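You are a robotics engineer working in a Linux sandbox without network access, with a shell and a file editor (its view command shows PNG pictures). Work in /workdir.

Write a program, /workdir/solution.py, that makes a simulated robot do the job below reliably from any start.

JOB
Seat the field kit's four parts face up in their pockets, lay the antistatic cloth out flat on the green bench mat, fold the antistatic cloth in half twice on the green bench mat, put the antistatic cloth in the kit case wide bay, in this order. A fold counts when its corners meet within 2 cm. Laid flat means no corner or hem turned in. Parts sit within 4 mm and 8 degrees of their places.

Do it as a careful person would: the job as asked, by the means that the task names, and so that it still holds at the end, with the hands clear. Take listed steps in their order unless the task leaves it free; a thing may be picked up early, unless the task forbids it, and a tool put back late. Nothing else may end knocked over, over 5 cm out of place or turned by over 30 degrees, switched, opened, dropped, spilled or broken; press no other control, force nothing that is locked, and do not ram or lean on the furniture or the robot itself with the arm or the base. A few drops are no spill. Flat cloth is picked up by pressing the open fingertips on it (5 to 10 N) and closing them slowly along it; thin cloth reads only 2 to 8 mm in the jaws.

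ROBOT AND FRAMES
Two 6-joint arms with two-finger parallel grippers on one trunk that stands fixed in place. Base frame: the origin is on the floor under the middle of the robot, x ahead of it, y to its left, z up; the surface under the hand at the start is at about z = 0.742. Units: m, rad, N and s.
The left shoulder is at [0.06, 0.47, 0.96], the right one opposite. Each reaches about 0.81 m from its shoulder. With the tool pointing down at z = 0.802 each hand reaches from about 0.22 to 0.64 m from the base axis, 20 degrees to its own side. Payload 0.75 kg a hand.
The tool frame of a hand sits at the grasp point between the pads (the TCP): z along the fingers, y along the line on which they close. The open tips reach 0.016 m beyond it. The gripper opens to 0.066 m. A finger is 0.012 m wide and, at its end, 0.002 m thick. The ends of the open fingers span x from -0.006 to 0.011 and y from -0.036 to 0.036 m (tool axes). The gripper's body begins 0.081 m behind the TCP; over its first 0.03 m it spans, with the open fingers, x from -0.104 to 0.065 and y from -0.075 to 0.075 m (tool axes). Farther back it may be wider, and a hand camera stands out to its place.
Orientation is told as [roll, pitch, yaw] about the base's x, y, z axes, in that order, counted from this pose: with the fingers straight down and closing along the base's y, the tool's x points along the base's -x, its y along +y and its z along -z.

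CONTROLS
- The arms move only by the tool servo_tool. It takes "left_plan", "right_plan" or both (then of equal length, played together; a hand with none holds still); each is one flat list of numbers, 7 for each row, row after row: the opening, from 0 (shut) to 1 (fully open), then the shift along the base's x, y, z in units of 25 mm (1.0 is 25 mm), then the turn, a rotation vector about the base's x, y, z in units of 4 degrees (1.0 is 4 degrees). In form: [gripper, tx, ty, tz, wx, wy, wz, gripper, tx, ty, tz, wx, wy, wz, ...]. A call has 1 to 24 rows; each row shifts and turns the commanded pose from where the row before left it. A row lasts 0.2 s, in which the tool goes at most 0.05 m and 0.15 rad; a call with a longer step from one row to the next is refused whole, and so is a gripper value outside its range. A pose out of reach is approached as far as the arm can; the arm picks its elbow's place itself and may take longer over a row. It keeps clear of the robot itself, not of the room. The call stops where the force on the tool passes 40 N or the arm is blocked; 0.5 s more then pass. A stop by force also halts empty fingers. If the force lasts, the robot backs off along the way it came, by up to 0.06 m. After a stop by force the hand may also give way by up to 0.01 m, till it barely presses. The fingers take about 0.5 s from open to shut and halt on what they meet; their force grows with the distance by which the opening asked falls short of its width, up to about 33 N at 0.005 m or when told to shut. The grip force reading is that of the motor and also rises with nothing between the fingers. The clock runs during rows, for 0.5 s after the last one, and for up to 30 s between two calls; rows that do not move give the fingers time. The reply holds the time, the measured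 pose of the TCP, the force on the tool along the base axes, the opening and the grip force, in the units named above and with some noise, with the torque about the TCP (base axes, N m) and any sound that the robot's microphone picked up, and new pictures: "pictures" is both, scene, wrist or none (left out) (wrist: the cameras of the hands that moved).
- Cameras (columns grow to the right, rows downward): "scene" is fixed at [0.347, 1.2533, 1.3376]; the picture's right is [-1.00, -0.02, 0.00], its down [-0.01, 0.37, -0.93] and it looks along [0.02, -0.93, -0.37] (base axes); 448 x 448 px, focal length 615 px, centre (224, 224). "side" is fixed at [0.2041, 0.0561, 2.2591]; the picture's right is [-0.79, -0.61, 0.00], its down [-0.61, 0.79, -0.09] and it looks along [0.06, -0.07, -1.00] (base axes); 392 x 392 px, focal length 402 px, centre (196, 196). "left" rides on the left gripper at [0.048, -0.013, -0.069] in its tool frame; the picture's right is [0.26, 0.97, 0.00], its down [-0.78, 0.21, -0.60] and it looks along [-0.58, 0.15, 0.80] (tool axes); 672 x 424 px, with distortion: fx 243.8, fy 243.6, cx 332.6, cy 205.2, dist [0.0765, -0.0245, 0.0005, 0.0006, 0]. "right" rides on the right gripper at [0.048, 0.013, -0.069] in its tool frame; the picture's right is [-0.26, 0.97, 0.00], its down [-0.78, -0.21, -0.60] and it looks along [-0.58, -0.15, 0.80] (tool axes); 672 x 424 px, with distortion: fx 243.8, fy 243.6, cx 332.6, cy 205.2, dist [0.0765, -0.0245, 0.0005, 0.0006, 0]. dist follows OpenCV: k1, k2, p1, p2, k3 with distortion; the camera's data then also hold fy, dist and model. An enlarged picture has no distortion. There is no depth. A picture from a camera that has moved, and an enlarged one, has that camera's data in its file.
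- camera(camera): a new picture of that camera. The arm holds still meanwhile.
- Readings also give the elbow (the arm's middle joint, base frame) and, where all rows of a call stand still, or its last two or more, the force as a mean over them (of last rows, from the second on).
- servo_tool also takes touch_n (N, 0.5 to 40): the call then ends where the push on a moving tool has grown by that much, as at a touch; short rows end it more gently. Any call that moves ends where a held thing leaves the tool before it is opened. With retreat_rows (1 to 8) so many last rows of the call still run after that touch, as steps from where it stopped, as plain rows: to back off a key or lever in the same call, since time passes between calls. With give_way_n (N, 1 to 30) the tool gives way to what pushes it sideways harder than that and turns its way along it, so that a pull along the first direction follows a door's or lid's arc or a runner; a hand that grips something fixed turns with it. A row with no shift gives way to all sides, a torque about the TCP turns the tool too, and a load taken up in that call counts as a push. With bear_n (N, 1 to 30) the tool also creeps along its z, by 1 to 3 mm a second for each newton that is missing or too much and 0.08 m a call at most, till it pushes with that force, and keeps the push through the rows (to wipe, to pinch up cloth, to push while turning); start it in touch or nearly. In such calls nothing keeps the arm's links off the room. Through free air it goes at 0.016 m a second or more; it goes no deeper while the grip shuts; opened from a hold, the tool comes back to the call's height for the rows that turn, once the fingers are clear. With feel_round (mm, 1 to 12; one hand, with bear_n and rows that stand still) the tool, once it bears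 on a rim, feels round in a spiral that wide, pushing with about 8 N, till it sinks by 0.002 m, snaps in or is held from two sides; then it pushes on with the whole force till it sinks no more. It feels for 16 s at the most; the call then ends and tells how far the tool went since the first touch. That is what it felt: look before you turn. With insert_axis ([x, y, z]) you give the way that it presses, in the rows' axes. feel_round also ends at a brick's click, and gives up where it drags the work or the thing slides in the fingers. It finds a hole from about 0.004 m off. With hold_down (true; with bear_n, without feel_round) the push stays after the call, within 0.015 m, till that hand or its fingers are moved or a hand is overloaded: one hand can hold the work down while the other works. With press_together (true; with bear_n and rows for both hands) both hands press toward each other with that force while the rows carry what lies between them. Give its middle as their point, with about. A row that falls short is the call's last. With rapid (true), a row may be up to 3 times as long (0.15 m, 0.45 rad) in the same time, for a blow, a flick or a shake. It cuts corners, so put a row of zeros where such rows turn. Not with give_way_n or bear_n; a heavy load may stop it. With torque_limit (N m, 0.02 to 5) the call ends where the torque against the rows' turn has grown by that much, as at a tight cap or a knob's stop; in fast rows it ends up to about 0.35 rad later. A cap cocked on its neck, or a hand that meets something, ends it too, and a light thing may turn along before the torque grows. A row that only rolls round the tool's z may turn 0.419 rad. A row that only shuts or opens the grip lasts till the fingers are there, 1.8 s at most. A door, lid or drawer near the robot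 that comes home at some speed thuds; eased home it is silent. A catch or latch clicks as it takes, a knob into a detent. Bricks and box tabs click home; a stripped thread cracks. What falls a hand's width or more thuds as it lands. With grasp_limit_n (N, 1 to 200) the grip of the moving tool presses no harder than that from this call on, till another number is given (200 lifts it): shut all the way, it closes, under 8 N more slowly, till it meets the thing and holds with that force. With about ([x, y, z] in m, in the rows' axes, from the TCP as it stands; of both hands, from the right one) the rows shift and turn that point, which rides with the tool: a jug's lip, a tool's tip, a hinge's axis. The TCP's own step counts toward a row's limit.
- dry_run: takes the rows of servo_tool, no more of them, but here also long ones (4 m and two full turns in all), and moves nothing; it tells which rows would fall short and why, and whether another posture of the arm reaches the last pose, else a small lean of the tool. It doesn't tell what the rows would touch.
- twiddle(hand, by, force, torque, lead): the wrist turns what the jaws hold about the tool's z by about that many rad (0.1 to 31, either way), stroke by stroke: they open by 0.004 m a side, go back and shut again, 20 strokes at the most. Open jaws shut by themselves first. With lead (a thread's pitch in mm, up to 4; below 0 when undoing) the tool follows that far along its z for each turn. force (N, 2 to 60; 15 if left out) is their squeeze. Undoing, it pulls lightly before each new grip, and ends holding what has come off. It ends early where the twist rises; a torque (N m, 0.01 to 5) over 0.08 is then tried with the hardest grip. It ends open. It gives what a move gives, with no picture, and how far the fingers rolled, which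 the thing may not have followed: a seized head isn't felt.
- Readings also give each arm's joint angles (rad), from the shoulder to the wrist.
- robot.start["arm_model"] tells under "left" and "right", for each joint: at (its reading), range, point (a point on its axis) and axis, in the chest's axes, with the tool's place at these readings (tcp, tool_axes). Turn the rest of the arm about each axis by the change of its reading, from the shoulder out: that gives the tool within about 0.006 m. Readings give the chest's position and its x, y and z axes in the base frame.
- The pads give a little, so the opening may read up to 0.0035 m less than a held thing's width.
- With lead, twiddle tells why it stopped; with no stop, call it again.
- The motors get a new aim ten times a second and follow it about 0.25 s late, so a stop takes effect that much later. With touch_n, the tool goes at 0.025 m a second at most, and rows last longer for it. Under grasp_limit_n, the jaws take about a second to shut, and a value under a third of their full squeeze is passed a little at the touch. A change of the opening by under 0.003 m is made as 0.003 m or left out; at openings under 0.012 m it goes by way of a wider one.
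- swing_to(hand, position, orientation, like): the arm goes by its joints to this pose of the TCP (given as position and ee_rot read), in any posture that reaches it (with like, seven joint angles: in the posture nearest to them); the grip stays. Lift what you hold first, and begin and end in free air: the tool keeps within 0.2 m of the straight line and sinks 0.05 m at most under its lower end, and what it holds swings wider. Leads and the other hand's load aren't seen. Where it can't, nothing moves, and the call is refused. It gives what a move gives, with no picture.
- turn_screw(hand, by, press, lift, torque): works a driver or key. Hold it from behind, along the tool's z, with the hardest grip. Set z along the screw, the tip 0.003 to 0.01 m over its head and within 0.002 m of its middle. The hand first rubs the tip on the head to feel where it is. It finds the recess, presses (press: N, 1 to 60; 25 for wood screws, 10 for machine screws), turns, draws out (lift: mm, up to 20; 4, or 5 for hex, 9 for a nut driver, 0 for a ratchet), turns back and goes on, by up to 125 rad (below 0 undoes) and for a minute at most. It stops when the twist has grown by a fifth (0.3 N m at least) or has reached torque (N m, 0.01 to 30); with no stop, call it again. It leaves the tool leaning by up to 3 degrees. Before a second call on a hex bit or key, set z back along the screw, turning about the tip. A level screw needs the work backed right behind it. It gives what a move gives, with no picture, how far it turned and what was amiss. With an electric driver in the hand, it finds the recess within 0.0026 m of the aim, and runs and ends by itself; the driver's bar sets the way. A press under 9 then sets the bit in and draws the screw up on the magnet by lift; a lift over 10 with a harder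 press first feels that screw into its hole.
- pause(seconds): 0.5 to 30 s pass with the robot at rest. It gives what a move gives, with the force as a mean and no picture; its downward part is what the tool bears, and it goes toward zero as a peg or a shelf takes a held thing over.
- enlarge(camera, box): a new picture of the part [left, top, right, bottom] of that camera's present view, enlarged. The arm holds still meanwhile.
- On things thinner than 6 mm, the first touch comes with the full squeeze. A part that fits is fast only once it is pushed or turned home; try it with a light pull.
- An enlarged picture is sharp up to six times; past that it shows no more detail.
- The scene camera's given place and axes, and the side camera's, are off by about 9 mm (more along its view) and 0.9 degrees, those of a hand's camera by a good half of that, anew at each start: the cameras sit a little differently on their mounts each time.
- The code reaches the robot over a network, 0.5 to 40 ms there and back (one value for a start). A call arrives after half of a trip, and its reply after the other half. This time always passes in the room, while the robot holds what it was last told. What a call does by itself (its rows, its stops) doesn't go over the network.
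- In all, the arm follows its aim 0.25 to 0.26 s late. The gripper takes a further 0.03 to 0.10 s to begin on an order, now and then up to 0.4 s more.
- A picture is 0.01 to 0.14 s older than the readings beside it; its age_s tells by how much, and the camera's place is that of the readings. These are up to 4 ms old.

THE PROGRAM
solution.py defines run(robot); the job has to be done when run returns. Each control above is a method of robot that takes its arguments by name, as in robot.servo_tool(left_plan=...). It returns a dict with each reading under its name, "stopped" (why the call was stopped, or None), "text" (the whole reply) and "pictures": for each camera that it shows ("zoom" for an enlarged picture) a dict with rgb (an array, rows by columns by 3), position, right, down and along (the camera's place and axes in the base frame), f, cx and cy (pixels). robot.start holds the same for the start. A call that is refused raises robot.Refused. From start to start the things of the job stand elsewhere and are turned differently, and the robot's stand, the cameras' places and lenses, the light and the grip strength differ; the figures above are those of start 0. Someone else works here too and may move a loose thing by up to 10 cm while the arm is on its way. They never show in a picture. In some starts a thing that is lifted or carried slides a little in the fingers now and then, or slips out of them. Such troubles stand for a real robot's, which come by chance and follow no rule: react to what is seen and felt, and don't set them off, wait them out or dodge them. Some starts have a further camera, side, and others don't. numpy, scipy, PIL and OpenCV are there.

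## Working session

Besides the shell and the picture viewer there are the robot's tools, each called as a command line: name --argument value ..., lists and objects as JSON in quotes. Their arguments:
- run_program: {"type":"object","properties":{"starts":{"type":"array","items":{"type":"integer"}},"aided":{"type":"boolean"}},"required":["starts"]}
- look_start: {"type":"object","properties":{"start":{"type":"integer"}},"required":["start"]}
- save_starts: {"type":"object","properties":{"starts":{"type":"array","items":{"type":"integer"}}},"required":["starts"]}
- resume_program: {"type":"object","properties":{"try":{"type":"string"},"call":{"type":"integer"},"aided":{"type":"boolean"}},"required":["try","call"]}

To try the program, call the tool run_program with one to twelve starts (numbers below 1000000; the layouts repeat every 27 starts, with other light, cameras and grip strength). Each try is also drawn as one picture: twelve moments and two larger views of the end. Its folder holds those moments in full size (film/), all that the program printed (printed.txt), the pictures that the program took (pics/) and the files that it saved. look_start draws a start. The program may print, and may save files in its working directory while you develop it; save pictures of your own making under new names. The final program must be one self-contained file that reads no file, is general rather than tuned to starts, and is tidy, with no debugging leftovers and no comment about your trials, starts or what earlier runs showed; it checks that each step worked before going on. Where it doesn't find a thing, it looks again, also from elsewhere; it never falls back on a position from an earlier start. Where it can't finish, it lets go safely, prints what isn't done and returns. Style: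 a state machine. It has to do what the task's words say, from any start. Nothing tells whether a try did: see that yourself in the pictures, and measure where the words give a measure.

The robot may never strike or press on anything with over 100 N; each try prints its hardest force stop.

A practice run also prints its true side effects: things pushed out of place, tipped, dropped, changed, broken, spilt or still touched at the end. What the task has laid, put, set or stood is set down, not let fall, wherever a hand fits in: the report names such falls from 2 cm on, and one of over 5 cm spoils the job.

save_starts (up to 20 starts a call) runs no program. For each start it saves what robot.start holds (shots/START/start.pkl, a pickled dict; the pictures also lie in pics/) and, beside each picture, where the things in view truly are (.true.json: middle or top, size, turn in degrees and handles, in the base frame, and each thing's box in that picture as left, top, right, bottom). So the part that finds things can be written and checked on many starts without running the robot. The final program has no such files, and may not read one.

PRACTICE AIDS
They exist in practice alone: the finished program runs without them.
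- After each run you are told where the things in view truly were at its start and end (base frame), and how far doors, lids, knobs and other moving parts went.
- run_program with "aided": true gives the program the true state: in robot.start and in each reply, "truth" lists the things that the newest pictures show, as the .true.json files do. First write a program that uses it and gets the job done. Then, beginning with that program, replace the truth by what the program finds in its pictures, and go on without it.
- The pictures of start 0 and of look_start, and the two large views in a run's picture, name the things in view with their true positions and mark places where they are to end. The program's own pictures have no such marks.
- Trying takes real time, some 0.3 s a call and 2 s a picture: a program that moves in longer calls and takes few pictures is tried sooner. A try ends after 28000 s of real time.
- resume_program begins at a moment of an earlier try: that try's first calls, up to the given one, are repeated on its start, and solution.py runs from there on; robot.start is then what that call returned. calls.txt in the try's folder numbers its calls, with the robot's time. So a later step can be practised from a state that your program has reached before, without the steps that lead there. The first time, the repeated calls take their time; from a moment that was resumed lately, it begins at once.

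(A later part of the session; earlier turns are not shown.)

```bash
cd /workdir && cat src/42_kit.py src/43_seat.py
```

```text
# ---------------------------------------------------------------- seeing the kit

FOAM_HEIGHT = 0.022
POCKET_FLOOR = 0.008
BAY_FLOOR = 0.004
BAY_CENTRE = np.array([0.037, 0.0])
BAY_HALF = 0.108


class Body:
    """Place and axes of a solid thing, and how well its outline fitted."""

    def __init__(self, position, axes):
        self.position, self.axes = position, axes
        self.misfit, self.support = np.inf, 0

    def moved(self, change):
        return Body(self.position + self.axes @ change[:3], self.axes @ turn(change[3:]))

    def local(self, points):
        return (np.asarray(points) - self.position) @ self.axes

    def frame(self):
        return Frame(*self.position[:2], heading(self.axes[:, 0]))

    def tilt(self):
        return float(np.arccos(np.clip(self.axes[2, 2], -1, 1)))


class Solid:
    """A box or a drum with rounded edges, which is found by its outline."""

    def __init__(self, size, rounding, drum=False):
        self.size, self.drum = np.array(size), drum
        ways = np.array([unit(way) for way in itertools.product((-1, 0, 1), repeat=3) if any(way)])
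        core = np.array(list(itertools.product((-1, 1), repeat=3))) * (self.size / 2 - rounding)
        self.points = (core[:, None] + rounding * ways).reshape(-1, 3)
        if drum:
            section = self.points[abs(self.points[:, 1] - core[0, 1]) < 1e-9] * [1, 0, 1]
            self.points = np.vstack([section @ about(2, angle) for angle in np.arange(0, np.pi, np.pi / 24)])

    def clearance(self, body, points):
        """How far the nearest of the points is from the solid."""
        local = abs(body.local(points))
        if self.drum:
            local[:, 0], local[:, 1] = np.hypot(local[:, 0], local[:, 1]), 0
        beyond = local - self.size / 2
        return (np.linalg.norm(np.maximum(beyond, 0), axis=1) + np.minimum(beyond.max(1), 0)).min()

    def beyond(self, view, body, rays):
        """How many pixels the rays pass outside the body's outline."""
        local = (body.position + self.points @ body.axes.T - view.position) @ view.axes
        flat = local[:, :2] / np.maximum(local[:, 2:], 0.005)
        hull = flat[cv2.convexHull(flat.astype(np.float32), returnPoints=False)[:, 0]]
        steps = np.roll(hull, -1, 0) - hull
        steps /= np.linalg.norm(steps, axis=1, keepdims=True) + 1e-12
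        return cross(rays[:, None, :2] - hull, steps).max(1) * view.focal[0]

    def fit(self, view, rays, guess, spread, scales=(8.0, 1.0)):
        """The pose that fits the outline; spread tells how far it may stray along and about its own axes."""
        change = np.zeros(6)
        if len(rays) < 12:
            return guess.moved(change)
        for scale in scales:
            def weighed(x):
                found = self.beyond(view, guess.moved(x * spread), rays)
                return np.r_[np.sign(found) * scale * np.sqrt(np.log1p((found / scale) ** 2)), 2 * x]
            change = least_squares(weighed, change, max_nfev=15).x
        body = guess.moved(change * spread)
        found = abs(self.beyond(view, body, rays))
        body.misfit, body.support = np.minimum(found, 3).mean(), int((found < 1.5).sum())
        return body


class Part(Solid):
    """A part of the kit; period is the turn after which it fits its pocket again."""

    def __init__(self, name, size, tint, pocket, period):
        super().__init__(size, 0.003, period == 0)
        self.name, self.tint, self.pocket, self.period = name, np.array(tint), np.array(pocket), period
        self.on_side = False

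    def laid(self, stance):
        """The part as it lies in one of the STANCES."""
        laid = copy.copy(self)
        laid.points, laid.size, laid.on_side = self.points @ stance.T, abs(stance) @ self.size, stance[2, 2] < 0.5
        laid.drum, laid.period = self.drum and not laid.on_side, np.pi
        return laid

    def patches(self, view):
        """For each patch of the part's colour, the rays along its outline and the one through its middle."""
        red, blue, bright = tints(view.rgb)
        strength = (red * self.tint[0] + blue * self.tint[1]) / (self.tint @ self.tint)
        mask = (strength > 0.5) & (abs(wrap(np.arctan2(blue, red) - heading(self.tint))) < 0.4) & (bright > 30)
        channels = np.array([self.tint[0], 0, self.tint[1]], np.float32)
        signal = smooth(view.rgb @ (channels - channels.mean()), 0.6)
        for group in blobs(grow(mask & ~view.hidden, 4), 150)[:5]:
            patch = view.hull(np.argwhere(mask & group)[:, ::-1])
            points = outline(patch)
            points = points[::1 + len(points) // 200]
            normals = outward(patch, points)
            clear = view.inside(points, 4) & (sample(view.hidden.astype(float), points + 2 * normals) == 0)
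            clear &= sample(mask.astype(float), points - normals) > 0.5
            if clear.sum() > 12:
                yield view.rays(sharpen(signal, points[clear], normals[clear], 3.0)), view.rays(points.mean(0))

    def shows_face(self, view, body):
        """Whether a label or bare metal is seen on what should be the part's face."""
        face = body.position + self.points[self.points[:, 2] > self.size[2] / 2 - 1e-4] @ body.axes.T
        red, blue, bright = tints(view.rgb)
        pale = ((np.hypot(red, blue) < 0.2) & (bright > 65))[view.hull(view.pixels(face)) & ~view.hidden]
        return len(pale) > 150 and pale.mean() > 0.02

    def seat(self, case):
        """The part's pose when it sits in its pocket."""
        frame = case.frame()
        return Body(at(frame.to_base(self.pocket), bench_under(case) + POCKET_FLOOR + self.size[2] / 2), about(2, frame.yaw))

    def refind(self, view, guess, spread, scales=(8.0, 1.0)):
        """The part near where it is expected."""
        rays = np.vstack([np.zeros((0, 3))] + [rays for rays, _ in self.patches(view)])
        return self.fit(view, rays[abs(self.beyond(view, guess, rays)) < 4 * scales[0]], guess, spread, scales)


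CASE = Solid((0.3, 0.228, 0.026), 0.0)
PARTS = [Part("fuse pack", (0.05, 0.022, 0.034), (1.1, -0.2), (-0.1112, -0.024), np.pi),
         Part("cord reel", (0.049, 0.049, 0.032), (-0.97, -0.55), (-0.1112, -0.0752), 0),
         Part("strap tester", (0.036, 0.056, 0.034), (-0.6, 0.52), (-0.1112, 0.0744), np.pi),
         Part("earthing block", (0.04, 0.04, 0.035), (0.19, -1.3), (-0.1112, 0.017), np.pi / 2)]
STANCES = [np.eye(3), about(1, np.pi / 2), about(1, np.pi / 2) @ about(2, np.pi / 2)]


def bench_under(case):
    return case.position[2] - CASE.size[2] / 2


def dark_and_bench(rgb):
    bench, bright = bench_mask(rgb), tints(rgb)[2]
    return ~bench & (bright < 0.7 * np.percentile(bright, 85)), bench


def refind_case(view, guess, slack):
    """The case within some slack of the guess, from the edges where it stands out against the bench."""
    dark, bench = dark_and_bench(view.rgb)
    points = np.vstack([np.zeros((0, 2))] + [outline(patch)[::3] for patch in blobs(dark & ~view.hidden, 400)])
    normals = outward(dark, points)
    clear = view.inside(points, 6) & (sample(bench.astype(float), points + 4 * normals) > 0.9)
    clear &= sample(grow(view.hidden, 3).astype(float), points) == 0
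    rays = view.rays(sharpen(smooth(view.rgb[..., 1], 0.6), points[clear], normals[clear], 3.0))
    guess = Body(guess.position, about(2, guess.frame().yaw))
    pixels = slack * view.focal[0] / (view.position[2] - guess.position[2])
    rays = rays[abs(CASE.beyond(view, guess, rays)) < 2 * pixels + 3]
    return CASE.fit(view, rays, guess, np.array([slack, slack, min(slack / 3, 0.001), 0.003, 0.003, 4 * slack]), (pixels + 1, 1.0))


def find_case(view, level):
    """The dark oblong that has bench all round it, or None."""
    chart = Chart(view.position[:2] - 0.5, view.position[:2] + 0.7, level + CASE.size[2], 0.005)
    rgb, shown = chart.draw(view)
    dark, bench = (cv2.remap(mask.astype(np.float32), view.pixels(chart.points).astype(np.float32), None, cv2.INTER_LINEAR)
                   for mask in dark_and_bench(view.rgb))
    grid = np.stack(np.meshgrid(*[np.arange(-44, 45) * chart.step] * 2, indexing="ij"), -1)
    found = []
    for yaw in np.arange(-0.7, 0.71, 0.07):
        outside = (abs(Frame(0, 0, yaw).to_local(grid)) - CASE.size[:2] / 2).max(-1)
        score = cv2.filter2D((dark - bench) * shown, -1, np.where(outside < 0, 1.0, -3.0 * (outside < 0.02)))
        found.append((score.max(), yaw, *chart.places(np.unravel_index(score.argmax(), score.shape)[::-1])))
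    score, yaw, x, y = max(found)
    case = refind_case(view, Body(np.array([x, y, level + CASE.size[2] / 2]), about(2, yaw)), 0.012)
    log('case', score, case.position, case.frame().yaw, case.misfit, case.support)
    return case if score > 1800 and case.support > 50 else None


def ground_under(point, case):
    """The height of what a part at this point stands on."""
    local = case.frame().to_local(point[:2])
    if np.any(abs(local) > CASE.size[:2] / 2):
        return bench_under(case)
    return bench_under(case) + (BAY_FLOOR if local[0] > BAY_CENTRE[0] - BAY_HALF else (POCKET_FLOOR + FOAM_HEIGHT) / 2)


def sightings(view, part, case, lean=0.01):
    """The poses in which the part would fill the patches of its colour near the case."""
    for rays, middle in part.patches(view):
        point = case.position
        for _ in range(2):
            point = meet_level(view.position, view.axes @ middle, ground_under(point, case) + part.size[2] / 2)
        if distance(point, case.position) > 0.45:
            continue
        spread = np.array([0.02, 0.02, 0.002 + 0.1 * lean, lean, lean, 1.0])
        bodies = [part.fit(view, rays, Body(point, about(2, yaw)), spread, (2.0,)) for yaw in np.arange(0, part.period + 0.01, 0.8)]
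        body = min(bodies, key=lambda body: body.misfit)
        if body.misfit < 1.3 and body.support > 25 and part.beyond(view, body, rays).max() < 8:
            yield body


def find_part(view, part, case):
    """The likeliest sighting of the part standing face up, or None."""
    return max((body for body in sightings(view, part, case) if part.shows_face(view, body)), key=lambda body: body.support, default=None)


# ---------------------------------------------------------------- seating the parts

GRIP_DEPTH = 0.013
FINGER_SKIN = np.array([[x, y * (0.002 + 0.55 * z), -z] for x in (-0.009, 0, 0.009) for y in (0, 1) for z in (0, 0.008, 0.016)])
RUN_UP = np.array([0.005, 0.004, 0.009])
SEARCH = 0.0007 * np.array([[0, 0], [0, 0], [0, 0], [1, 0], [0, 1], [-1, 0], [0, -1], [1, 1], [-1, -1], [1, -1], [-1, 1], [2, 0]])
DRIFT = np.array([-0.0008, -0.0002])
VIEWPOINTS = [((0, 0), -0.17), ((0, 0), -0.17), ((-0.09, -0.1), -0.1), ((-0.09, 0.1), -0.1), ((-0.13, 0), 0.0),
              ((-0.12, -0.2), 0.0), ((0, 0), 0.25), ((-0.08, 0.2), 0.0)]
ROLL_TILTS = np.linspace(-0.5, 0.95, 5)


def camera_above(arm, point, height, tilt):
    axes = tool_axes(0.0, tilt)
    return at(point, height) + axes @ (arm.TIP - arm.mount[0]), axes


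class Kit:
    """The case and its parts, as last seen, and the left hand's work on them."""

    def __init__(self, rig, mat):
        self.rig, self.mat, self.arm = rig, mat, rig.left
        self.case, self.places, self.drifts = None, {}, []
        self.taken, self.taken_from = None, {}

    def front_edge(self):
        return self.case.frame().to_base([-CASE.size[0] / 2, 0]) if self.case else np.array([self.mat.near + 0.1, self.mat.left + 0.14])

    def view_from(self, point, tilt, highest=0.44):
        arm = self.arm
        arm.opening = FULL_OPENING
        poses = (camera_above(arm, point, self.mat.level + height, tilt) for height in np.arange(highest, 0.19, -0.02))
        pose = next((pose for pose in poses if arm.reaches(*pose)), None)
        self.rig.travel({arm: pose or overhead(arm, point, tilt), self.rig.right: parked(self.rig.right)})
        return self.rig.look(arm)

    def locate(self, wanted):
        """Looks for the case and the wanted parts, from further places while something is missing."""
        self.places, settled = {}, False
        for offset, tilt in VIEWPOINTS:
            view = self.view_from(self.front_edge() + offset, tilt)
            case = None if settled else find_case(view, self.mat.level - MAT_THICKNESS)
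            self.case = case or self.case
            settled = settled or (case is not None and abs(view.position[0] - self.front_edge()[0]) < 0.03)
            for part in PARTS if settled else ():
                place = self.places.get(part) or find_part(view, part, self.case)
                self.places.update({part: place} if place else {})
            if settled and all(part in self.places for part in wanted):
                break
        if not settled:
            raise Trouble("the case isn't to be seen")
        self.mat.case = self.case.frame()

    def in_pocket(self, part, view):
        place = part.refind(view, part.seat(self.case), np.array([0.003, 0.003, 0.005, 0.05, 0.05, 0.05 * (not part.drum)]), (2.0, 1.0))
        seat = part.seat(self.case)
        twist = wrap(place.frame().yaw - seat.frame().yaw, part.period) if part.period else 0.0
        off = abs(seat.local(place.position))
        log('seat?', part.name, seat.local(place.position) * 1e3, np.degrees(twist), np.degrees(place.tilt()), place.misfit, place.support)
        return place.support > 25 and max(off.max() / 0.009, abs(twist) / 0.14, place.tilt() / 0.19) < 1

    def unseated(self):
        """The parts that aren't seen in their pockets, from either of two places."""
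        parts = PARTS
        for offset in ((0.0, -0.05), (0.0, 0.06)):
            if parts:
                view = self.view_from(self.front_edge() + offset, -0.1, 0.3)
                case = refind_case(view, self.case, 0.01)
                self.case = case if case.support > 40 else self.case
                parts = [part for part in parts if not self.in_pocket(part, view)]
        return parts

    def grasps(self, part, place):
        """Ways to take the part from above: the room left round the fingers, the width held and the tool's pose."""
        bearing = self.arm.bearing(place.position)
        others = [(CASE, self.case)] if ground_under(place.position, self.case) == bench_under(self.case) else []
        others += [(other, body) for other, body in self.places.items() if other is not part]
        for quarters in np.arange(0, 4, 0.25 if part.drum else 1):
            axes = tool_axes(place.frame().yaw + quarters * np.pi / 2)
            twist = wrap(heading(-axes[:, 0]) - bearing)
            width = part.size[1 - int(quarters) % 2]
            tip = place.position + UP * (part.size[2] / 2 - GRIP_DEPTH)
            skin = FINGER_SKIN + [0, min(width + 0.012, FULL_OPENING) / 2, 0]
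            skin = tip + np.vstack([skin, skin * [1, -1, 1]]) @ axes.T
            room = min(solid.clearance(body, skin) for solid, body in others) if others else 1.0
            crosswise = part.period == np.pi and quarters % 2 == 1
            if abs(twist) < 1.9 and self.arm.reaches(tip, axes):
                yield min(room, 0.004) - 0.003 * crosswise - 0.0005 * abs(twist), width, (tip, axes)

    def pick(self, part, place, grasps):
        """Takes the part by the best of the grasps, looking at it twice more on the way down. Returns where it stood."""
        rig, arm = self.rig, self.arm
        for height in (0.075, 0.035, None):
            best = max(grasps(part, place), key=lambda grasp: grasp[0], default=None)
            if best is None or best[0] < -0.006:
                raise Trouble("there is no room to take the " + part.name)
            _, width, (tip, axes) = best
            if height:
                rig.travel({arm: (tip + height * UP, axes)})
                view = rig.look(arm)
                lean = 0.01 + place.tilt() / 4
                seen = part.refind(view, place, np.array([0.01, 0.01, 0.001, lean, lean, 0.2 * (not part.drum)]))
                log('close', part.name, (seen.position - place.position) * 1e3, seen.misfit, seen.support, best[0], width)
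                if seen.support < 40 or seen.misfit > 1.6:
                    raise Trouble("the %s isn't where it was" % part.name)
                place = Body(at(seen.position, place.position[2]), about(2, seen.frame().yaw - place.frame().yaw) @ place.axes)
        arm.opening = min(width + 0.012, FULL_OPENING)
        rig.move({arm: [(tip + 0.022 * UP, axes)]}, 0.06)
        rig.settle({arm: (tip + 0.02 * UP, axes)}, 0.0015, 3)
        self.taken, self.taken_from[part.name] = (tip, axes), tip[:2]
        if rig.move({arm: [(tip, axes)]}, 0.05):
            raise Trouble("the fingers met something beside the " + part.name)
        rig.settle({arm: (tip, axes)}, 0.0015, 2)
        rig.grip({arm: 0}, 2)
        log('gripped', (arm.pose()[0] - tip) * 1e3, arm.gap, width)
        if not width - 0.008 < arm.gap < width + 0.006:
            raise Trouble("the fingers missed the " + part.name)
        return place

    def pose_in_hand(self, part, place):
        """How a part that was just taken from above sits in the hand."""
        quarters = 0 if part.period < np.pi else round(heading(place.axes[:, 0] @ self.taken[1] @ TOOL_DOWN) / (np.pi / 2))
        return Body(np.array([0, 0, part.size[2] / 2 - GRIP_DEPTH]), tool_axes(0.0).T @ about(2, wrap(quarters * np.pi / 2, np.pi)))

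    def still_holds(self, part):
        if self.arm.gap < min(part.size) - 0.008:
            raise Trouble("the %s slipped out of the fingers" % part.name)

    def sight(self, part, held, slack):
        """Sees anew where the case is and how the part sits in the hand."""
        self.still_holds(part)
        view, (tip, axes) = self.rig.look(self.arm), self.arm.pose()
        case = refind_case(view, self.case, slack)
        spread = abs(held.axes.T) @ [0.006, 0.0005, 0.004], abs(held.axes.T) @ [0.004, 0.15, 0.004]
        body = part.refind(view, Body(tip + axes @ held.position, axes @ held.axes), np.concatenate(spread), (12.0, 4.0, 1.0))
        log('sight', (case.position - self.case.position) * 1e3, case.misfit, case.support, (body.position - tip) @ axes * 1e3,
            np.degrees(turn_vector(axes.T @ body.axes @ held.axes.T)), body.misfit, body.support)
        if case.support < 40:
            raise Trouble("the case isn't where it was")
        if body.support < 30 or body.tilt() > 0.35:
            raise Trouble("the %s has turned in the fingers" % part.name)
        self.case = case
        return Body((body.position - tip) @ axes, axes.T @ body.axes)

    def over_pocket(self, part, held, height):
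        """The tool's pose that holds the part this high above its pocket's mouth."""
        seat = part.seat(self.case)
        axes = seat.axes @ held.axes.T
        return seat.position + (FOAM_HEIGHT - POCKET_FLOOR + height) * UP - axes @ held.position, axes

    def carry_over(self, part, held):
        """Carries the part low, yet clear of the others, to above its pocket."""
        tip, axes = self.arm.pose()
        goal, _ = self.over_pocket(part, held, 0.028)
        front = at(0.008 * self.case.axes[:, 0], 0)
        if self.rig.move({self.arm: [(at(tip, goal[2]), axes)]}, 0.08) is None:
            self.still_holds(part)
            self.rig.travel({self.arm: (goal + front, tool_axes(self.case.frame().yaw))}, 0.12)
        held = self.sight(part, held, 0.012)
        self.rig.travel({self.arm: self.over_pocket(part, held, 0.028)}, 0.1)
        return held

    def insert(self, part, held, nudge):
        """One try to lower the part into its pocket. Returns whether it went in, and its pose in the hand."""
        rig, arm = self.rig, self.arm
        tip, axes = self.over_pocket(part, held, 0.002)
        outwards = direction(arm.bearing(tip))
        ways = -np.array([at(outwards, 0), at(left_of(outwards), 0), UP])
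        rig.move({arm: [(tip - 2 * RUN_UP @ ways, axes)]}, 0.06)
        rig.settle({arm: (tip - 2 * RUN_UP @ ways, axes)}, 0.001, 3)
        rig.shift({arm: [(0, RUN_UP @ ways / 2)] * 2})
        held = self.sight(part, held, 0.002)
        tip, axes = self.over_pocket(part, held, 0.002)
        lean = arm.pose()[1] @ (held.position + held.axes[:, 2] * -part.size[2] / 2) - axes @ (held.position + held.axes[:, 2] * -part.size[2] / 2)
        miss = rig.creep(arm, tip - lean + (nudge - np.median(self.drifts, 0)) @ ways[:2], ways)
        log('crept', miss * 1e3, np.degrees(turn_vector(arm.pose()[1] @ axes.T)), rel(part))
        if np.linalg.norm(miss[:2]) > 0.001:
            return False, held
        start, floor = arm.pose()[0], self.over_pocket(part, held, POCKET_FLOOR - FOAM_HEIGHT)[0][2]
        sent = self.press_down(start[2], floor)
        drift = ways[:2] @ (arm.pose()[0] - start)
        for radius in (0.003, 0.0045):
            if sent and arm.pose()[0][2] > floor + 0.007:
                circle = [np.zeros(3), *(at(radius * direction(angle), 0) for angle in np.linspace(0, 2 * np.pi, 9)), np.zeros(3)]
                sent = not rig.shift({arm: [(0, step) for step in np.diff(circle, axis=0)]}) and self.press_down(sent, floor)
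                log('circled', radius, (arm.pose()[0] - start) * 1e3, (arm.pose()[0][2] - floor) * 1e3)
        self.still_holds(part)
        if arm.pose()[0][2] <= floor + 0.007:
            return True, held
        self.drifts.append(np.clip(0.8 * drift, -0.0015, 0.0015))
        rig.move({arm: [(at(arm.pose()[0], start[2] + 0.008), axes)]}, 0.06)
        return False, held

    def press_down(self, sent, floor):
        """Lowers the hand while it follows. Returns the height it was last sent to, or None after a stop."""
        while floor + 0.002 < self.arm.pose()[0][2] < sent + 0.006:
            sent -= 0.004
            if self.rig.shift({self.arm: [(0, -0.002 * UP)] * 2}):
                return None
            log('down', (self.arm.pose()[0][2] - floor) * 1e3, (self.arm.pose()[0][2] - sent) * 1e3)
        return sent

    def let_go(self):
        arm = self.arm
        self.rig.grip({arm: arm.gap + 0.006}, 2)
        self.rig.move({arm: [shifted(arm, 0.045 * UP)]}, 0.06)

    def seat(self, part):
        """Takes the part to its pocket. Tells whether it is then seen to sit there."""
        held = self.carry_over(part, self.pose_in_hand(part, self.pick(part, self.places[part], self.grasps)))
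        self.drifts = [DRIFT]
        for nudge in SEARCH:
            entered, held = self.insert(part, held, nudge)
            if entered:
                self.let_go()
                self.arm.opening = FULL_OPENING
                view = self.rig.look(self.arm)
                self.case = refind_case(view, self.case, 0.006)
                log('TRUE', rel(part))
                return self.in_pocket(part, view)
        raise Trouble("the %s won't go into its pocket" % part.name)

    def put_back(self):
        """Stands a part that is still held where it was taken from, and lifts the hand."""
        arm = self.arm
        if arm.opening == 0 and arm.gap > 0.01 and self.taken:
            (tip, axes), (goal, goal_axes) = arm.pose(), self.taken
            high = max(tip[2], goal[2] + 0.05 * (self.rig.miss(arm, self.taken) > 0.02))
            self.rig.move({arm: [(at(tip, high), axes), (at(goal, high), goal_axes)]}, 0.1)
            self.rig.move({arm: [(goal + 0.001 * UP, goal_axes)]}, touch_n=12)
        self.let_go()

    def find_fallen(self, part):
        """The part in the stance that fits it best, near the way that it was carried, and its place."""
        way = np.array([self.taken_from[part.name], part.seat(self.case).position[:2]])
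        point, found = way.mean(0), None
        for height in (0.4, 0.3, 0.2):
            view = self.view_from(point - [0.2 * height, 0], -0.15, height)
            seen = [(laid, body) for laid in map(part.laid, STANCES) for lean in (0.01, 0.15) for body in sightings(view, laid, self.case, lean)
                    if distance_to_path(body.position[None, :2], way)[0] < 0.2]
            found = min(seen, key=lambda sighting: sighting[1].misfit + 0.1 * (sighting[1].tilt() > 0.03), default=found)
            point = found[1].position[:2] if found else way[int(height > 0.35)]
            log('fallen', part.name, [((laid.size * 1e3).astype(int).tolist(), round(body.misfit, 2), round(body.tilt(), 2)) for laid, body in seen], rel(part))
        if not found:
            raise Trouble("the %s isn't to be seen" % part.name)
        return found

    def rolling_place(self):
        """A clear spot, and the way to face there, where the hand can tilt through a quarter turn."""
        def room(spot, yaw):
            poses = [(at(spot, self.mat.level + height), tool_axes(yaw, tilt)) for height in (0.015, 0.07) for tilt in ROLL_TILTS]
            if not all(self.arm.reaches(tip + at(stray, 0), axes) and headroom(self.mat, tip, axes) > 0.004
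                       for tip, axes in poses for stray in 0.012 * SIDES):
                return -1.0
            swept = spot + np.outer([-0.15, 0.1], direction(yaw))
            gaps = [distance_to_path(body.position[None, :2], swept)[0] - 0.11 for body in self.places.values()]
            return min(outside(self.mat.case, spot, CASE.size[:2] / 2) - 0.06, *gaps, 0.02) - 0.001 * abs(yaw)
        spots = [np.array(spot) for spot in itertools.product((0.3, 0.33), np.arange(0.02, 0.62, 0.04))]
        return max(itertools.product(spots, np.arange(-1.6, 1.7, 0.4)), key=lambda choice: room(*choice))

    def turn_over(self, part):
        """One step towards standing a fallen part face up: it is brought to a clear spot, or there rolled onto its next side."""
        rig, arm = self.rig, self.arm
        laid, place = self.find_fallen(part)
        spot, yaw = self.rolling_place()
        period = np.pi if laid.on_side else 1e-6 if laid.drum else np.pi / 2
        log('roll at', spot, yaw, place.position, place.frame().yaw)

        def askew(place):
            return wrap(place.frame().yaw - yaw, period)

        def tilted_grasp(laid, place):
            axes = tool_axes(yaw + askew(place), ROLL_TILTS[0])
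            yield 0.0, laid.size @ abs(axes[:, 1] @ place.axes).round() if not laid.drum else laid.size[0], (place.position + 0.003 * axes[:, 2], axes)
        if distance(place.position, spot) < 0.03 and abs(askew(place)) < 0.25:
            place = self.pick(laid, place, tilted_grasp)
            length = laid.size @ abs(at(direction(yaw), 0) @ place.axes).round() if not laid.drum else laid.size[0]
            poses = [(at(spot, self.mat.level + 0.05), tool_axes(yaw, tilt)) for tilt in ROLL_TILTS]
            goal = at(spot, self.mat.level + length / 2 + 0.002) + 0.003 * poses[-1][1][:, 2], poses[-1][1]
        else:
            held = self.pose_in_hand(laid, self.pick(laid, place, self.grasps))
            goal = at(spot, self.mat.level + laid.size[2] - GRIP_DEPTH + 0.001), about(2, yaw) @ held.axes.T
            poses = [(at(pose[0], goal[0][2] + 0.047), pose[1]) for pose in (self.taken, goal)]
        if rig.move({arm: poses}, 0.1):
            raise Trouble("the %s can't be turned over" % part.name)
        self.still_holds(part)
        rig.settle({arm: (goal[0] + 0.012 * UP, goal[1])}, 0.002, 3)
        rig.move({arm: [goal]}, touch_n=12)
        self.taken_from[part.name] = spot
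        self.let_go()
        rig.travel({arm: (at(spot, self.mat.level + 0.12), tool_axes(yaw))})
```

```bash
cd /workdir && cat lg.sh; sh lg.sh 083_start30 'close|fallen|roll at|TROUBLE|STATE|PRE' 220 | head -20; echo; sh lg.sh 083_start0 'close|fallen|roll at|TROUBLE|STATE|PRE' 220 | head -20; echo; sh lg.sh 083_start9 'close|fallen|roll at|TROUBLE|STATE|PRE' 220 | tail -8; echo;  sh lg.sh 083_start5 'close|fallen|roll at|TROUBLE|STATE|PRE|TURNED' 220 | sed -n 18,45p
```

```text
# usage: lg.sh RUN_start [grep]
grep -E "${2:-.}" runs/$1/log.txt | python -c "
import sys,re
for l in sys.stdin: print(re.sub(r' +',' ',re.sub(r'(\d+\.\d)\d+(?![\d]*e)',lambda m:m.group(0)[:5] if m.group(0).startswith('0.') else m.group(1),l.rstrip())).replace('[ ','[').replace(' ]',']').replace(', ',',')[:${3:-170}])"
0 t0 STATE calibrate
52 t46 fallen fuse pack [([50,22,34],np.float64(0.38),0.0),([50,22,34],np.float64(0.33),0.06),([34,22,50],np.float64(1.1),0.0),([34,22,50],np.float64(0.62),0.61),([34,22,50],np.float64(0.4),0.24),([34,50,22],np.float64(0
55 t49 fallen fuse pack [([50,22,34],np.float64(0.53),0.0),([50,22,34],np.float64(1.2),0.29),([50,22,34],np.float64(0.46),0.07),([34,22,50],np.float64(1.0),0.54),([34,22,50],np.float64(0.5),0.31),([34,50,22],np.float64(1
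58 t52 fallen fuse pack [([50,22,34],np.float64(0.33),0.0),([50,22,34],np.float64(0.67),0.03),([50,22,34],np.float64(0.66),0.0),([50,22,34],np.float64(0.3),0.03),([50,22,34],np.float64(0.28),0.1),([50,22,34],np.float64(0
58 t52 roll at [0.33 0.58] -0.8 [0.380 0.455 0.757] 0.102
61 t55 close fuse pack [2.7 -7.3 1.1] 1.0 65 0.003 0.022
64 t57 close fuse pack [1.5 0.158 0.53] 1.4 33 0.003 0.022
64 t57 TROUBLE the fuse pack isn't where it was
68 t61 STATE check_cloth

0 t0 STATE calibrate
46 t42 fallen earthing block [([40,40,35],np.float64(0.31),0.0),([40,40,35],np.float64(0.25),0.03),([35,40,40],np.float64(0.45),0.0),([35,40,40],np.float64(0.26),0.09),([35,40,40],np.float64(0.45),0.0),([35,40,40],np.flo
49 t45 fallen earthing block [([40,40,35],np.float64(0.31),0.01),([40,40,35],np.float64(0.18),0.05),([35,40,40],np.float64(0.61),0.01),([35,40,40],np.float64(0.25),0.36),([35,40,40],np.float64(0.61),0.01),([35,40,40],np.
52 t47 fallen earthing block [([40,40,35],np.float64(0.34),0.01),([40,40,35],np.float64(0.15),0.04),([35,40,40],np.float64(1.0),0.02),([35,40,40],np.float64(0.43),0.12),([35,40,40],np.float64(1.0),0.02),([35,40,40],np.fl
52 t47 roll at [0.3 0.02] -0.0 [0.4 0.457 0.755] 2.0
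55 t52 close earthing block [-0.308 -2.1 0.541] 0.190 131 0.003 0.04
58 t54 close earthing block [-0.307 -0.300 0.403] 0.213 160 0.003 0.04
72 t71 PRE [-109.8,-268.0,-4.0,-1.0,0.0]
75 t74 fallen earthing block [([40,40,35],np.float64(0.2),0.0),([40,40,35],np.float64(0.16),0.03),([35,40,40],np.float64(0.6),0.01),([35,40,40],np.float64(0.21),0.14),([35,40,40],np.float64(0.6),0.01),([35,40,40],np.floa
78 t76 fallen earthing block [([40,40,35],np.float64(0.29),0.0),([40,40,35],np.float64(0.21),0.04),([35,40,40],np.float64(0.57),0.01),([35,40,40],np.float64(0.24),0.11),([35,40,40],np.float64(0.57),0.01),([35,40,40],np.f
81 t79 fallen earthing block [([40,40,35],np.float64(0.17),0.0),([40,40,35],np.float64(0.12),0.02),([35,40,40],np.float64(1.1),0.02),([35,40,40],np.float64(0.46),0.14),([35,40,40],np.float64(1.1),0.02),([35,40,40],np.flo
81 t79 roll at [0.3 0.02] -0.0 [0.300 0.022 0.759] -0.019
84 t82 close earthing block [12.4 12.9 0.241] 0.867 46 0.0 0.04
87 t83 close earthing block [2.7 0.446 0.067] 1.5 30 0.0 0.04
87 t83 TROUBLE the earthing block isn't where it was
91 t90 STATE check_cloth

125 t131 fallen fuse pack [([50,22,34],np.float64(0.47),0.0),([50,22,34],np.float64(1.2),0.4),([50,22,34],np.float64(0.3),0.03),([34,22,50],np.float64(0.61),0.29),([34,50,22],np.float64(1.1),0.19),([34,50,22],np.float64(
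128 t134 fallen fuse pack [([50,22,34],np.float64(0.39),0.01),([50,22,34],np.float64(0.31),0.0),([50,22,34],np.float64(1.1),0.43),([50,22,34],np.float64(0.13),0.06),([50,22,34],np.float64(0.6),0.05),([50,22,34],np.float6
131 t137 fallen fuse pack [([50,22,34],np.float64(0.59),0.02),([50,22,34],np.float64(0.36),0.0),([50,22,34],np.float64(0.26),0.1),([50,22,34],np.float64(0.59),0.19),([50,22,34],np.float64(0.34),0.05),([34,22,50],np.float
131 t137 roll at [0.33 0.58] -0.8 [0.372 0.500 0.757] -3.0
134 t141 close fuse pack [-1.0 6.7 0.573] 0.916 59 0.004 0.022
137 t142 close fuse pack [-0.948 -1.2 0.406] 1.0 29 0.004 0.022
137 t142 TROUBLE the fuse pack isn't where it was
141 t147 STATE check_cloth

106 t106 fallen fuse pack [([50,22,34],np.float64(0.64),0.0),([50,22,34],np.float64(0.29),0.49),([34,22,50],np.float64(0.23),0.0),([34,22,50],np.float64(0.15),0.08),([34,50,22],np.float64(0.42),0.04)] [-121.8,-227.0,2.0,
106 t106 roll at [0.3 0.02] -0.0 [0.298 0.017 0.764] 0.011
109 t109 close fuse pack [-0.902 0.77 -0.154] 0.143 173 0.0 0.022
112 t110 close fuse pack [0.090 0.409 -0.264] 0.173 115 0.0 0.022
123 t126 PRE [-123.8,-225.0,-6.0,0.0,180.0]
126 t128 fallen fuse pack [([50,22,34],np.float64(0.2),0.0),([50,22,34],np.float64(0.17),0.04),([34,22,50],np.float64(0.29),0.39),([34,50,22],np.float64(0.42),0.93)] [-123.8,-225.0,-6.0,0.0,180.0]
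129 t131 fallen fuse pack [([50,22,34],np.float64(0.46),0.0),([50,22,34],np.float64(0.18),0.1),([34,22,50],np.float64(1.0),0.01),([34,22,50],np.float64(0.37),0.27)] [-123.8,-225.0,-6.0,0.0,180.0]
132 t133 fallen fuse pack [([50,22,34],np.float64(0.22),0.0),([50,22,34],np.float64(0.14),0.04),([34,22,50],np.float64(0.6),0.39)] [-123.8,-225.0,-6.0,0.0,180.0]
132 t133 roll at [0.3 0.02] -0.0 [0.297 0.019 0.757] 0.001
135 t136 close fuse pack [-0.928 0.461 -0.026] 0.176 107 0.0 0.022
138 t138 close fuse pack [0.050 0.204 -0.539] 0.202 144 0.0 0.022
148 t152 PRE [-122.8,-227.0,2.0,0.0,90.0]
148 t152 STATE seat_part
166 t167 close fuse pack [-12.8 2.6 0.201] 2.6 12 0.003 0.022
166 t167 TROUBLE the fuse pack isn't where it was
168 t170 STATE seat_part
186 t186 close fuse pack [-10.3 1.2 0.164] 2.4 18 0.003 0.022
186 t186 TROUBLE the fuse pack isn't where it was
188 t188 STATE seat_part
206 t204 close fuse pack [-6.8 8.1 0.089] 2.5 15 0.003 0.022
206 t204 TROUBLE the fuse pack isn't where it was
208 t207 STATE seat_part
226 t223 close fuse pack [-7.0 7.6 0.113] 2.5 18 0.003 0.022
226 t223 TROUBLE the fuse pack isn't where it was
228 t226 STATE seat_part
246 t242 close fuse pack [-9.8 0.690 0.148] 2.5 18 0.003 0.022
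246 t242 TROUBLE the fuse pack isn't where it was
248 t244 STATE seat_part
```

```bash
cd /workdir && sh lg.sh 083_start24 'fallen|roll at|TROUBLE|STATE|PRE|TURNED|^case' 200 | sed -n 8,70p; echo; sh lg.sh 083_start21 'fallen|roll at|TROUBLE|STATE|PRE|TURNED|seat\?|sight' 200 | sed -n 8,70p
```

```text
76 t75 fallen earthing block [([40,40,35],np.float64(0.34),0.0),([40,40,35],np.float64(0.3),0.04),([35,40,40],np.float64(0.33),0.0),([35,40,40],np.float64(0.27),0.05),([35,40,40],np.float64(0.33),0.0)
79 t78 fallen earthing block [([40,40,35],np.float64(0.19),0.0),([40,40,35],np.float64(0.17),0.02),([35,40,40],np.float64(1.1),0.02),([35,40,40],np.float64(0.43),0.14),([35,40,40],np.float64(1.1),0.02
79 t78 roll at [0.3 0.58] -1.6 [0.300 0.581 0.756] -0.036
99 t102 PRE [-128.8,345.0,-5.0,0.0,90.0]
99 t102 STATE seat_part
123 t121 STATE turn_part_over
126 t123 fallen earthing block [([40,40,35],np.float64(0.49),0.0),([40,40,35],np.float64(0.43),0.05),([35,40,40],np.float64(0.51),0.0),([35,40,40],np.float64(0.4),0.1),([35,40,40],np.float64(0.51),0.0
129 t126 fallen earthing block [([40,40,35],np.float64(1.0),0.0),([40,40,35],np.float64(0.49),0.31),([35,40,40],np.float64(0.26),0.0),([35,40,40],np.float64(0.24),0.04),([35,40,40],np.float64(0.26),0.
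132 t128 fallen earthing block [([40,40,35],np.float64(1.0),0.01),([40,40,35],np.float64(0.67),0.37),([35,40,40],np.float64(0.32),0.0),([35,40,40],np.float64(0.21),0.03),([35,40,40],np.float64(0.32),0
132 t128 roll at [0.3 0.58] -1.6 [0.303 0.581 0.757] 1.6
148 t149 TURNED [-127.8,347.0,-7.0,-3.0,168.0]
148 t149 STATE seat_part
172 t168 STATE turn_part_over
175 t170 fallen earthing block [([40,40,35],np.float64(0.64),0.0),([40,40,35],np.float64(0.2),0.19),([35,40,40],np.float64(0.66),0.0),([35,40,40],np.float64(0.28),0.14),([35,40,40],np.float64(0.66),0.
178 t173 fallen earthing block [([40,40,35],np.float64(0.64),0.01),([40,40,35],np.float64(0.15),0.18),([35,40,40],np.float64(0.8),0.0),([35,40,40],np.float64(0.25),0.09),([35,40,40],np.float64(0.8),0.
181 t175 fallen earthing block [([40,40,35],np.float64(1.0),0.02),([40,40,35],np.float64(0.12),0.2),([35,40,40],np.float64(0.78),0.01),([35,40,40],np.float64(0.42),0.34),([35,40,40],np.float64(0.78),0
181 t175 roll at [0.3 0.58] -1.6 [0.303 0.585 0.759] -0.064
197 t196 TURNED [-129.8,344.0,-5.0,-14.0,90.0]
197 t196 STATE seat_part
221 t216 STATE turn_part_over
224 t218 fallen earthing block [([40,40,35],np.float64(0.34),0.0),([40,40,35],np.float64(0.34),0.02),([35,40,40],np.float64(0.35),0.0),([35,40,40],np.float64(0.34),0.03),([35,40,40],np.float64(0.35),0
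227 t220 fallen earthing block [([40,40,35],np.float64(0.47),0.32),([35,40,40],np.float64(0.22),0.0),([35,40,40],np.float64(0.19),0.03),([35,40,40],np.float64(0.22),0.0),([35,40,40],np.float64(0.19),0
230 t223 fallen earthing block [([40,40,35],np.float64(0.59),0.41),([35,40,40],np.float64(0.27),0.0),([35,40,40],np.float64(0.21),0.03),([35,40,40],np.float64(0.27),0.0),([35,40,40],np.float64(0.21),0
230 t223 roll at [0.3 0.58] -1.6 [0.303 0.584 0.755] 1.2
249 t245 TURNED [-131.8,349.0,-5.0,5.0,90.0]
249 t245 STATE seat_part
273 t265 STATE turn_part_over
276 t266 fallen earthing block [] [-131.8,349.0,-5.0,5.0,90.0]
279 t269 fallen earthing block [([40,40,35],np.float64(0.35),0.0),([40,40,35],np.float64(0.32),0.05),([35,40,40],np.float64(0.32),0.0),([35,40,40],np.float64(0.25),0.06),([35,40,40],np.float64(0.32),0
282 t273 fallen earthing block [([40,40,35],np.float64(1.0),0.01),([40,40,35],np.float64(0.6),0.37),([35,40,40],np.float64(0.29),0.0),([35,40,40],np.float64(0.23),0.02),([35,40,40],np.float64(0.29),0.
282 t273 roll at [0.3 0.58] -1.6 [0.300 0.584 0.756] 1.5
300 t295 TURNED [-126.8,349.0,-7.0,1.0,168.0]
300 t295 STATE seat_part
324 t314 STATE turn_part_over
327 t316 fallen earthing block [([40,40,35],np.float64(0.57),0.0),([40,40,35],np.float64(0.26),0.18),([35,40,40],np.float64(0.56),0.0),([35,40,40],np.float64(0.27),0.16),([35,40,40],np.float64(0.56),0
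330 t319 fallen earthing block [([40,40,35],np.float64(0.58),0.01),([40,40,35],np.float64(0.12),0.12),([35,40,40],np.float64(0.33),0.01),([35,40,40],np.float64(0.24),0.04),([35,40,40],np.float64(0.33)
333 t321 fallen earthing block [([40,40,35],np.float64(0.74),0.01),([40,40,35],np.float64(0.12),0.12),([35,40,40],np.float64(0.72),0.01),([35,40,40],np.float64(0.36),1.1),([35,40,40],np.float64(0.72),
333 t321 roll at [0.3 0.58] -1.6 [0.302 0.586 0.760] 1.5
349 t342 TURNED [-128.8,342.0,-5.0,11.0,90.0]
349 t342 STATE seat_part
373 t362 STATE turn_part_over
376 t364 fallen earthing block [([40,40,35],np.float64(0.41),0.0),([40,40,35],np.float64(0.37),0.03),([35,40,40],np.float64(0.43),0.0),([35,40,40],np.float64(0.32),0.05),([35,40,40],np.float64(0.43),0
379 t367 fallen earthing block [([40,40,35],np.float64(1.2),0.02),([40,40,35],np.float64(0.42),0.29),([35,40,40],np.float64(0.3),0.0),([35,40,40],np.float64(0.26),0.01),([35,40,40],np.float64(0.3),0.0
382 t369 fallen earthing block [([40,40,35],np.float64(0.64),0.37),([35,40,40],np.float64(0.27),0.0),([35,40,40],np.float64(0.23),0.01),([35,40,40],np.float64(0.27),0.0),([35,40,40],np.float64(0.23),0
382 t369 roll at [0.3 0.58] -1.6 [0.302 0.583 0.755] 1.8
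444 t422 TURNED [-133.8,356.0,-5.0,44.0,90.0]
444 t422 STATE seat_part
600 t531 STATE turn_part_over
618 t544 fallen earthing block [] [-133.8,356.0,-5.0,44.0,90.0]
636 t556 fallen earthing block [] [-133.8,356.0,-5.0,44.0,90.0]
654 t569 fallen earthing block [([40,40,35],np.float64(0.9),0.0),([40,40,35],np.float64(1.0),0.27),([35,40,40],np.float64(0.43),0.01),([35,40,40],np.float64(0.18),0.08),([35,40,40],np.float64(0.43),0.
654 t569 roll at [0.3 0.02] -0.0 [0.296 0.591 0.758] 0.876
729 t625 TROUBLE the fingers missed the earthing block
731 t628 STATE seat_part
815 t684 TROUBLE the case isn't to be seen
817 t687 STATE seat_part
888 t733 TROUBLE the case isn't to be seen
890 t736 STATE seat_part
956 t778 TROUBLE the case isn't to be seen
961 t782 STATE seat_part
1026 t824 TROUBLE the case isn't to be seen
1031 t828 STATE seat_part
1096 t871 TROUBLE the case isn't to be seen

75 t72 fallen fuse pack [([50,22,34],np.float64(0.47),0.0),([50,22,34],np.float64(0.25),0.09),([34,22,50],np.float64(0.99),0.01),([34,22,50],np.float64(0.29),0.28)] [-130.8,-225.0,-6.0,1.0,0.0]
78 t75 fallen fuse pack [([50,22,34],np.float64(0.14),0.0),([50,22,34],np.float64(0.1),0.02),([34,22,50],np.float64(0.63),0.41)] [-130.8,-225.0,-6.0,1.0,0.0]
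78 t75 roll at [0.3 0.02] -0.0 [0.299 0.022 0.759] 0.01
95 t94 PRE [-130.8,-228.0,2.0,0.0,90.0]
95 t94 STATE seat_part
129 t122 sight [3.7 -0.145 -1.2] 0.574 214 [-4.5 0.447 1.8] [0.018 1.2 0.010] 1.1 42
137 t128 sight [0.691 -0.075 0.166] 0.929 185 [-4.2 0.482 1.5] [0.045 0.257 -0.02] 1.0 48
148 t136 sight [-0.379 -0.063 -0.219] 0.587 191 [-4.4 0.533 1.6] [0.038 0.431 -0.032] 1.0 53
163 t151 seat? fuse pack [-1.6 1.0 8.8] 0.762 4.3 0.554 97
163 t151 STATE seat_part
185 t169 sight [2.4 -1.2 -0.677] 1.0 246 [0.344 0.148 1.2] [-0.012 -0.061 0.001] 0.219 141
191 t173 sight [-0.871 0.21 0.090] 0.723 188 [0.758 0.166 1.2] [0.002 -0.050 -0.000] 0.239 140
204 t184 seat? cord reel [-1.8 -0.146 0.607] 0.0 6.1 0.389 144
204 t184 STATE seat_part
223 t203 sight [1.2 -1.0 -1.1] 1.5 124 [-1.6 0.191 0.896] [0.041 0.798 -0.077] 0.196 99
231 t209 sight [1.3 0.232 -0.548] 0.626 148 [-1.4 0.209 0.818] [0.026 0.306 -0.072] 0.170 106
242 t217 sight [-0.310 0.262 -0.119] 0.567 143 [-1.5 0.214 0.506] [0.018 0.020 -0.060] 0.157 105
256 t229 seat? strap tester [-1.7 -0.243 2.6] 0.481 5.9 0.377 172
256 t229 STATE seat_part
274 t245 sight [1.9 -0.475 -0.431] 0.989 177 [-0.179 0.144 3.7] [0.011 0.234 0.007] 0.162 88
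281 t250 sight [-0.263 -0.094 -0.156] 0.679 139 [-0.287 0.257 3.4] [-0.011 -0.559 -0.001] 0.177 87
296 t263 seat? earthing block [-1.0 1.1 0.516] -0.041 5.0 0.319 141
296 t263 STATE check_kit
299 t265 seat? fuse pack [2.9 1.2 1.1] -0.012 1.2 0.519 93
299 t265 seat? cord reel [0.005 -1.6 2.0] 0.0 0.738 0.119 154
299 t265 seat? strap tester [0.015 2.1 2.4] 0.134 2.1 0.208 147
299 t265 seat? earthing block [0.951 3.0 -2.0] 0.403 4.5 0.334 135
299 t265 STATE check_cloth
```

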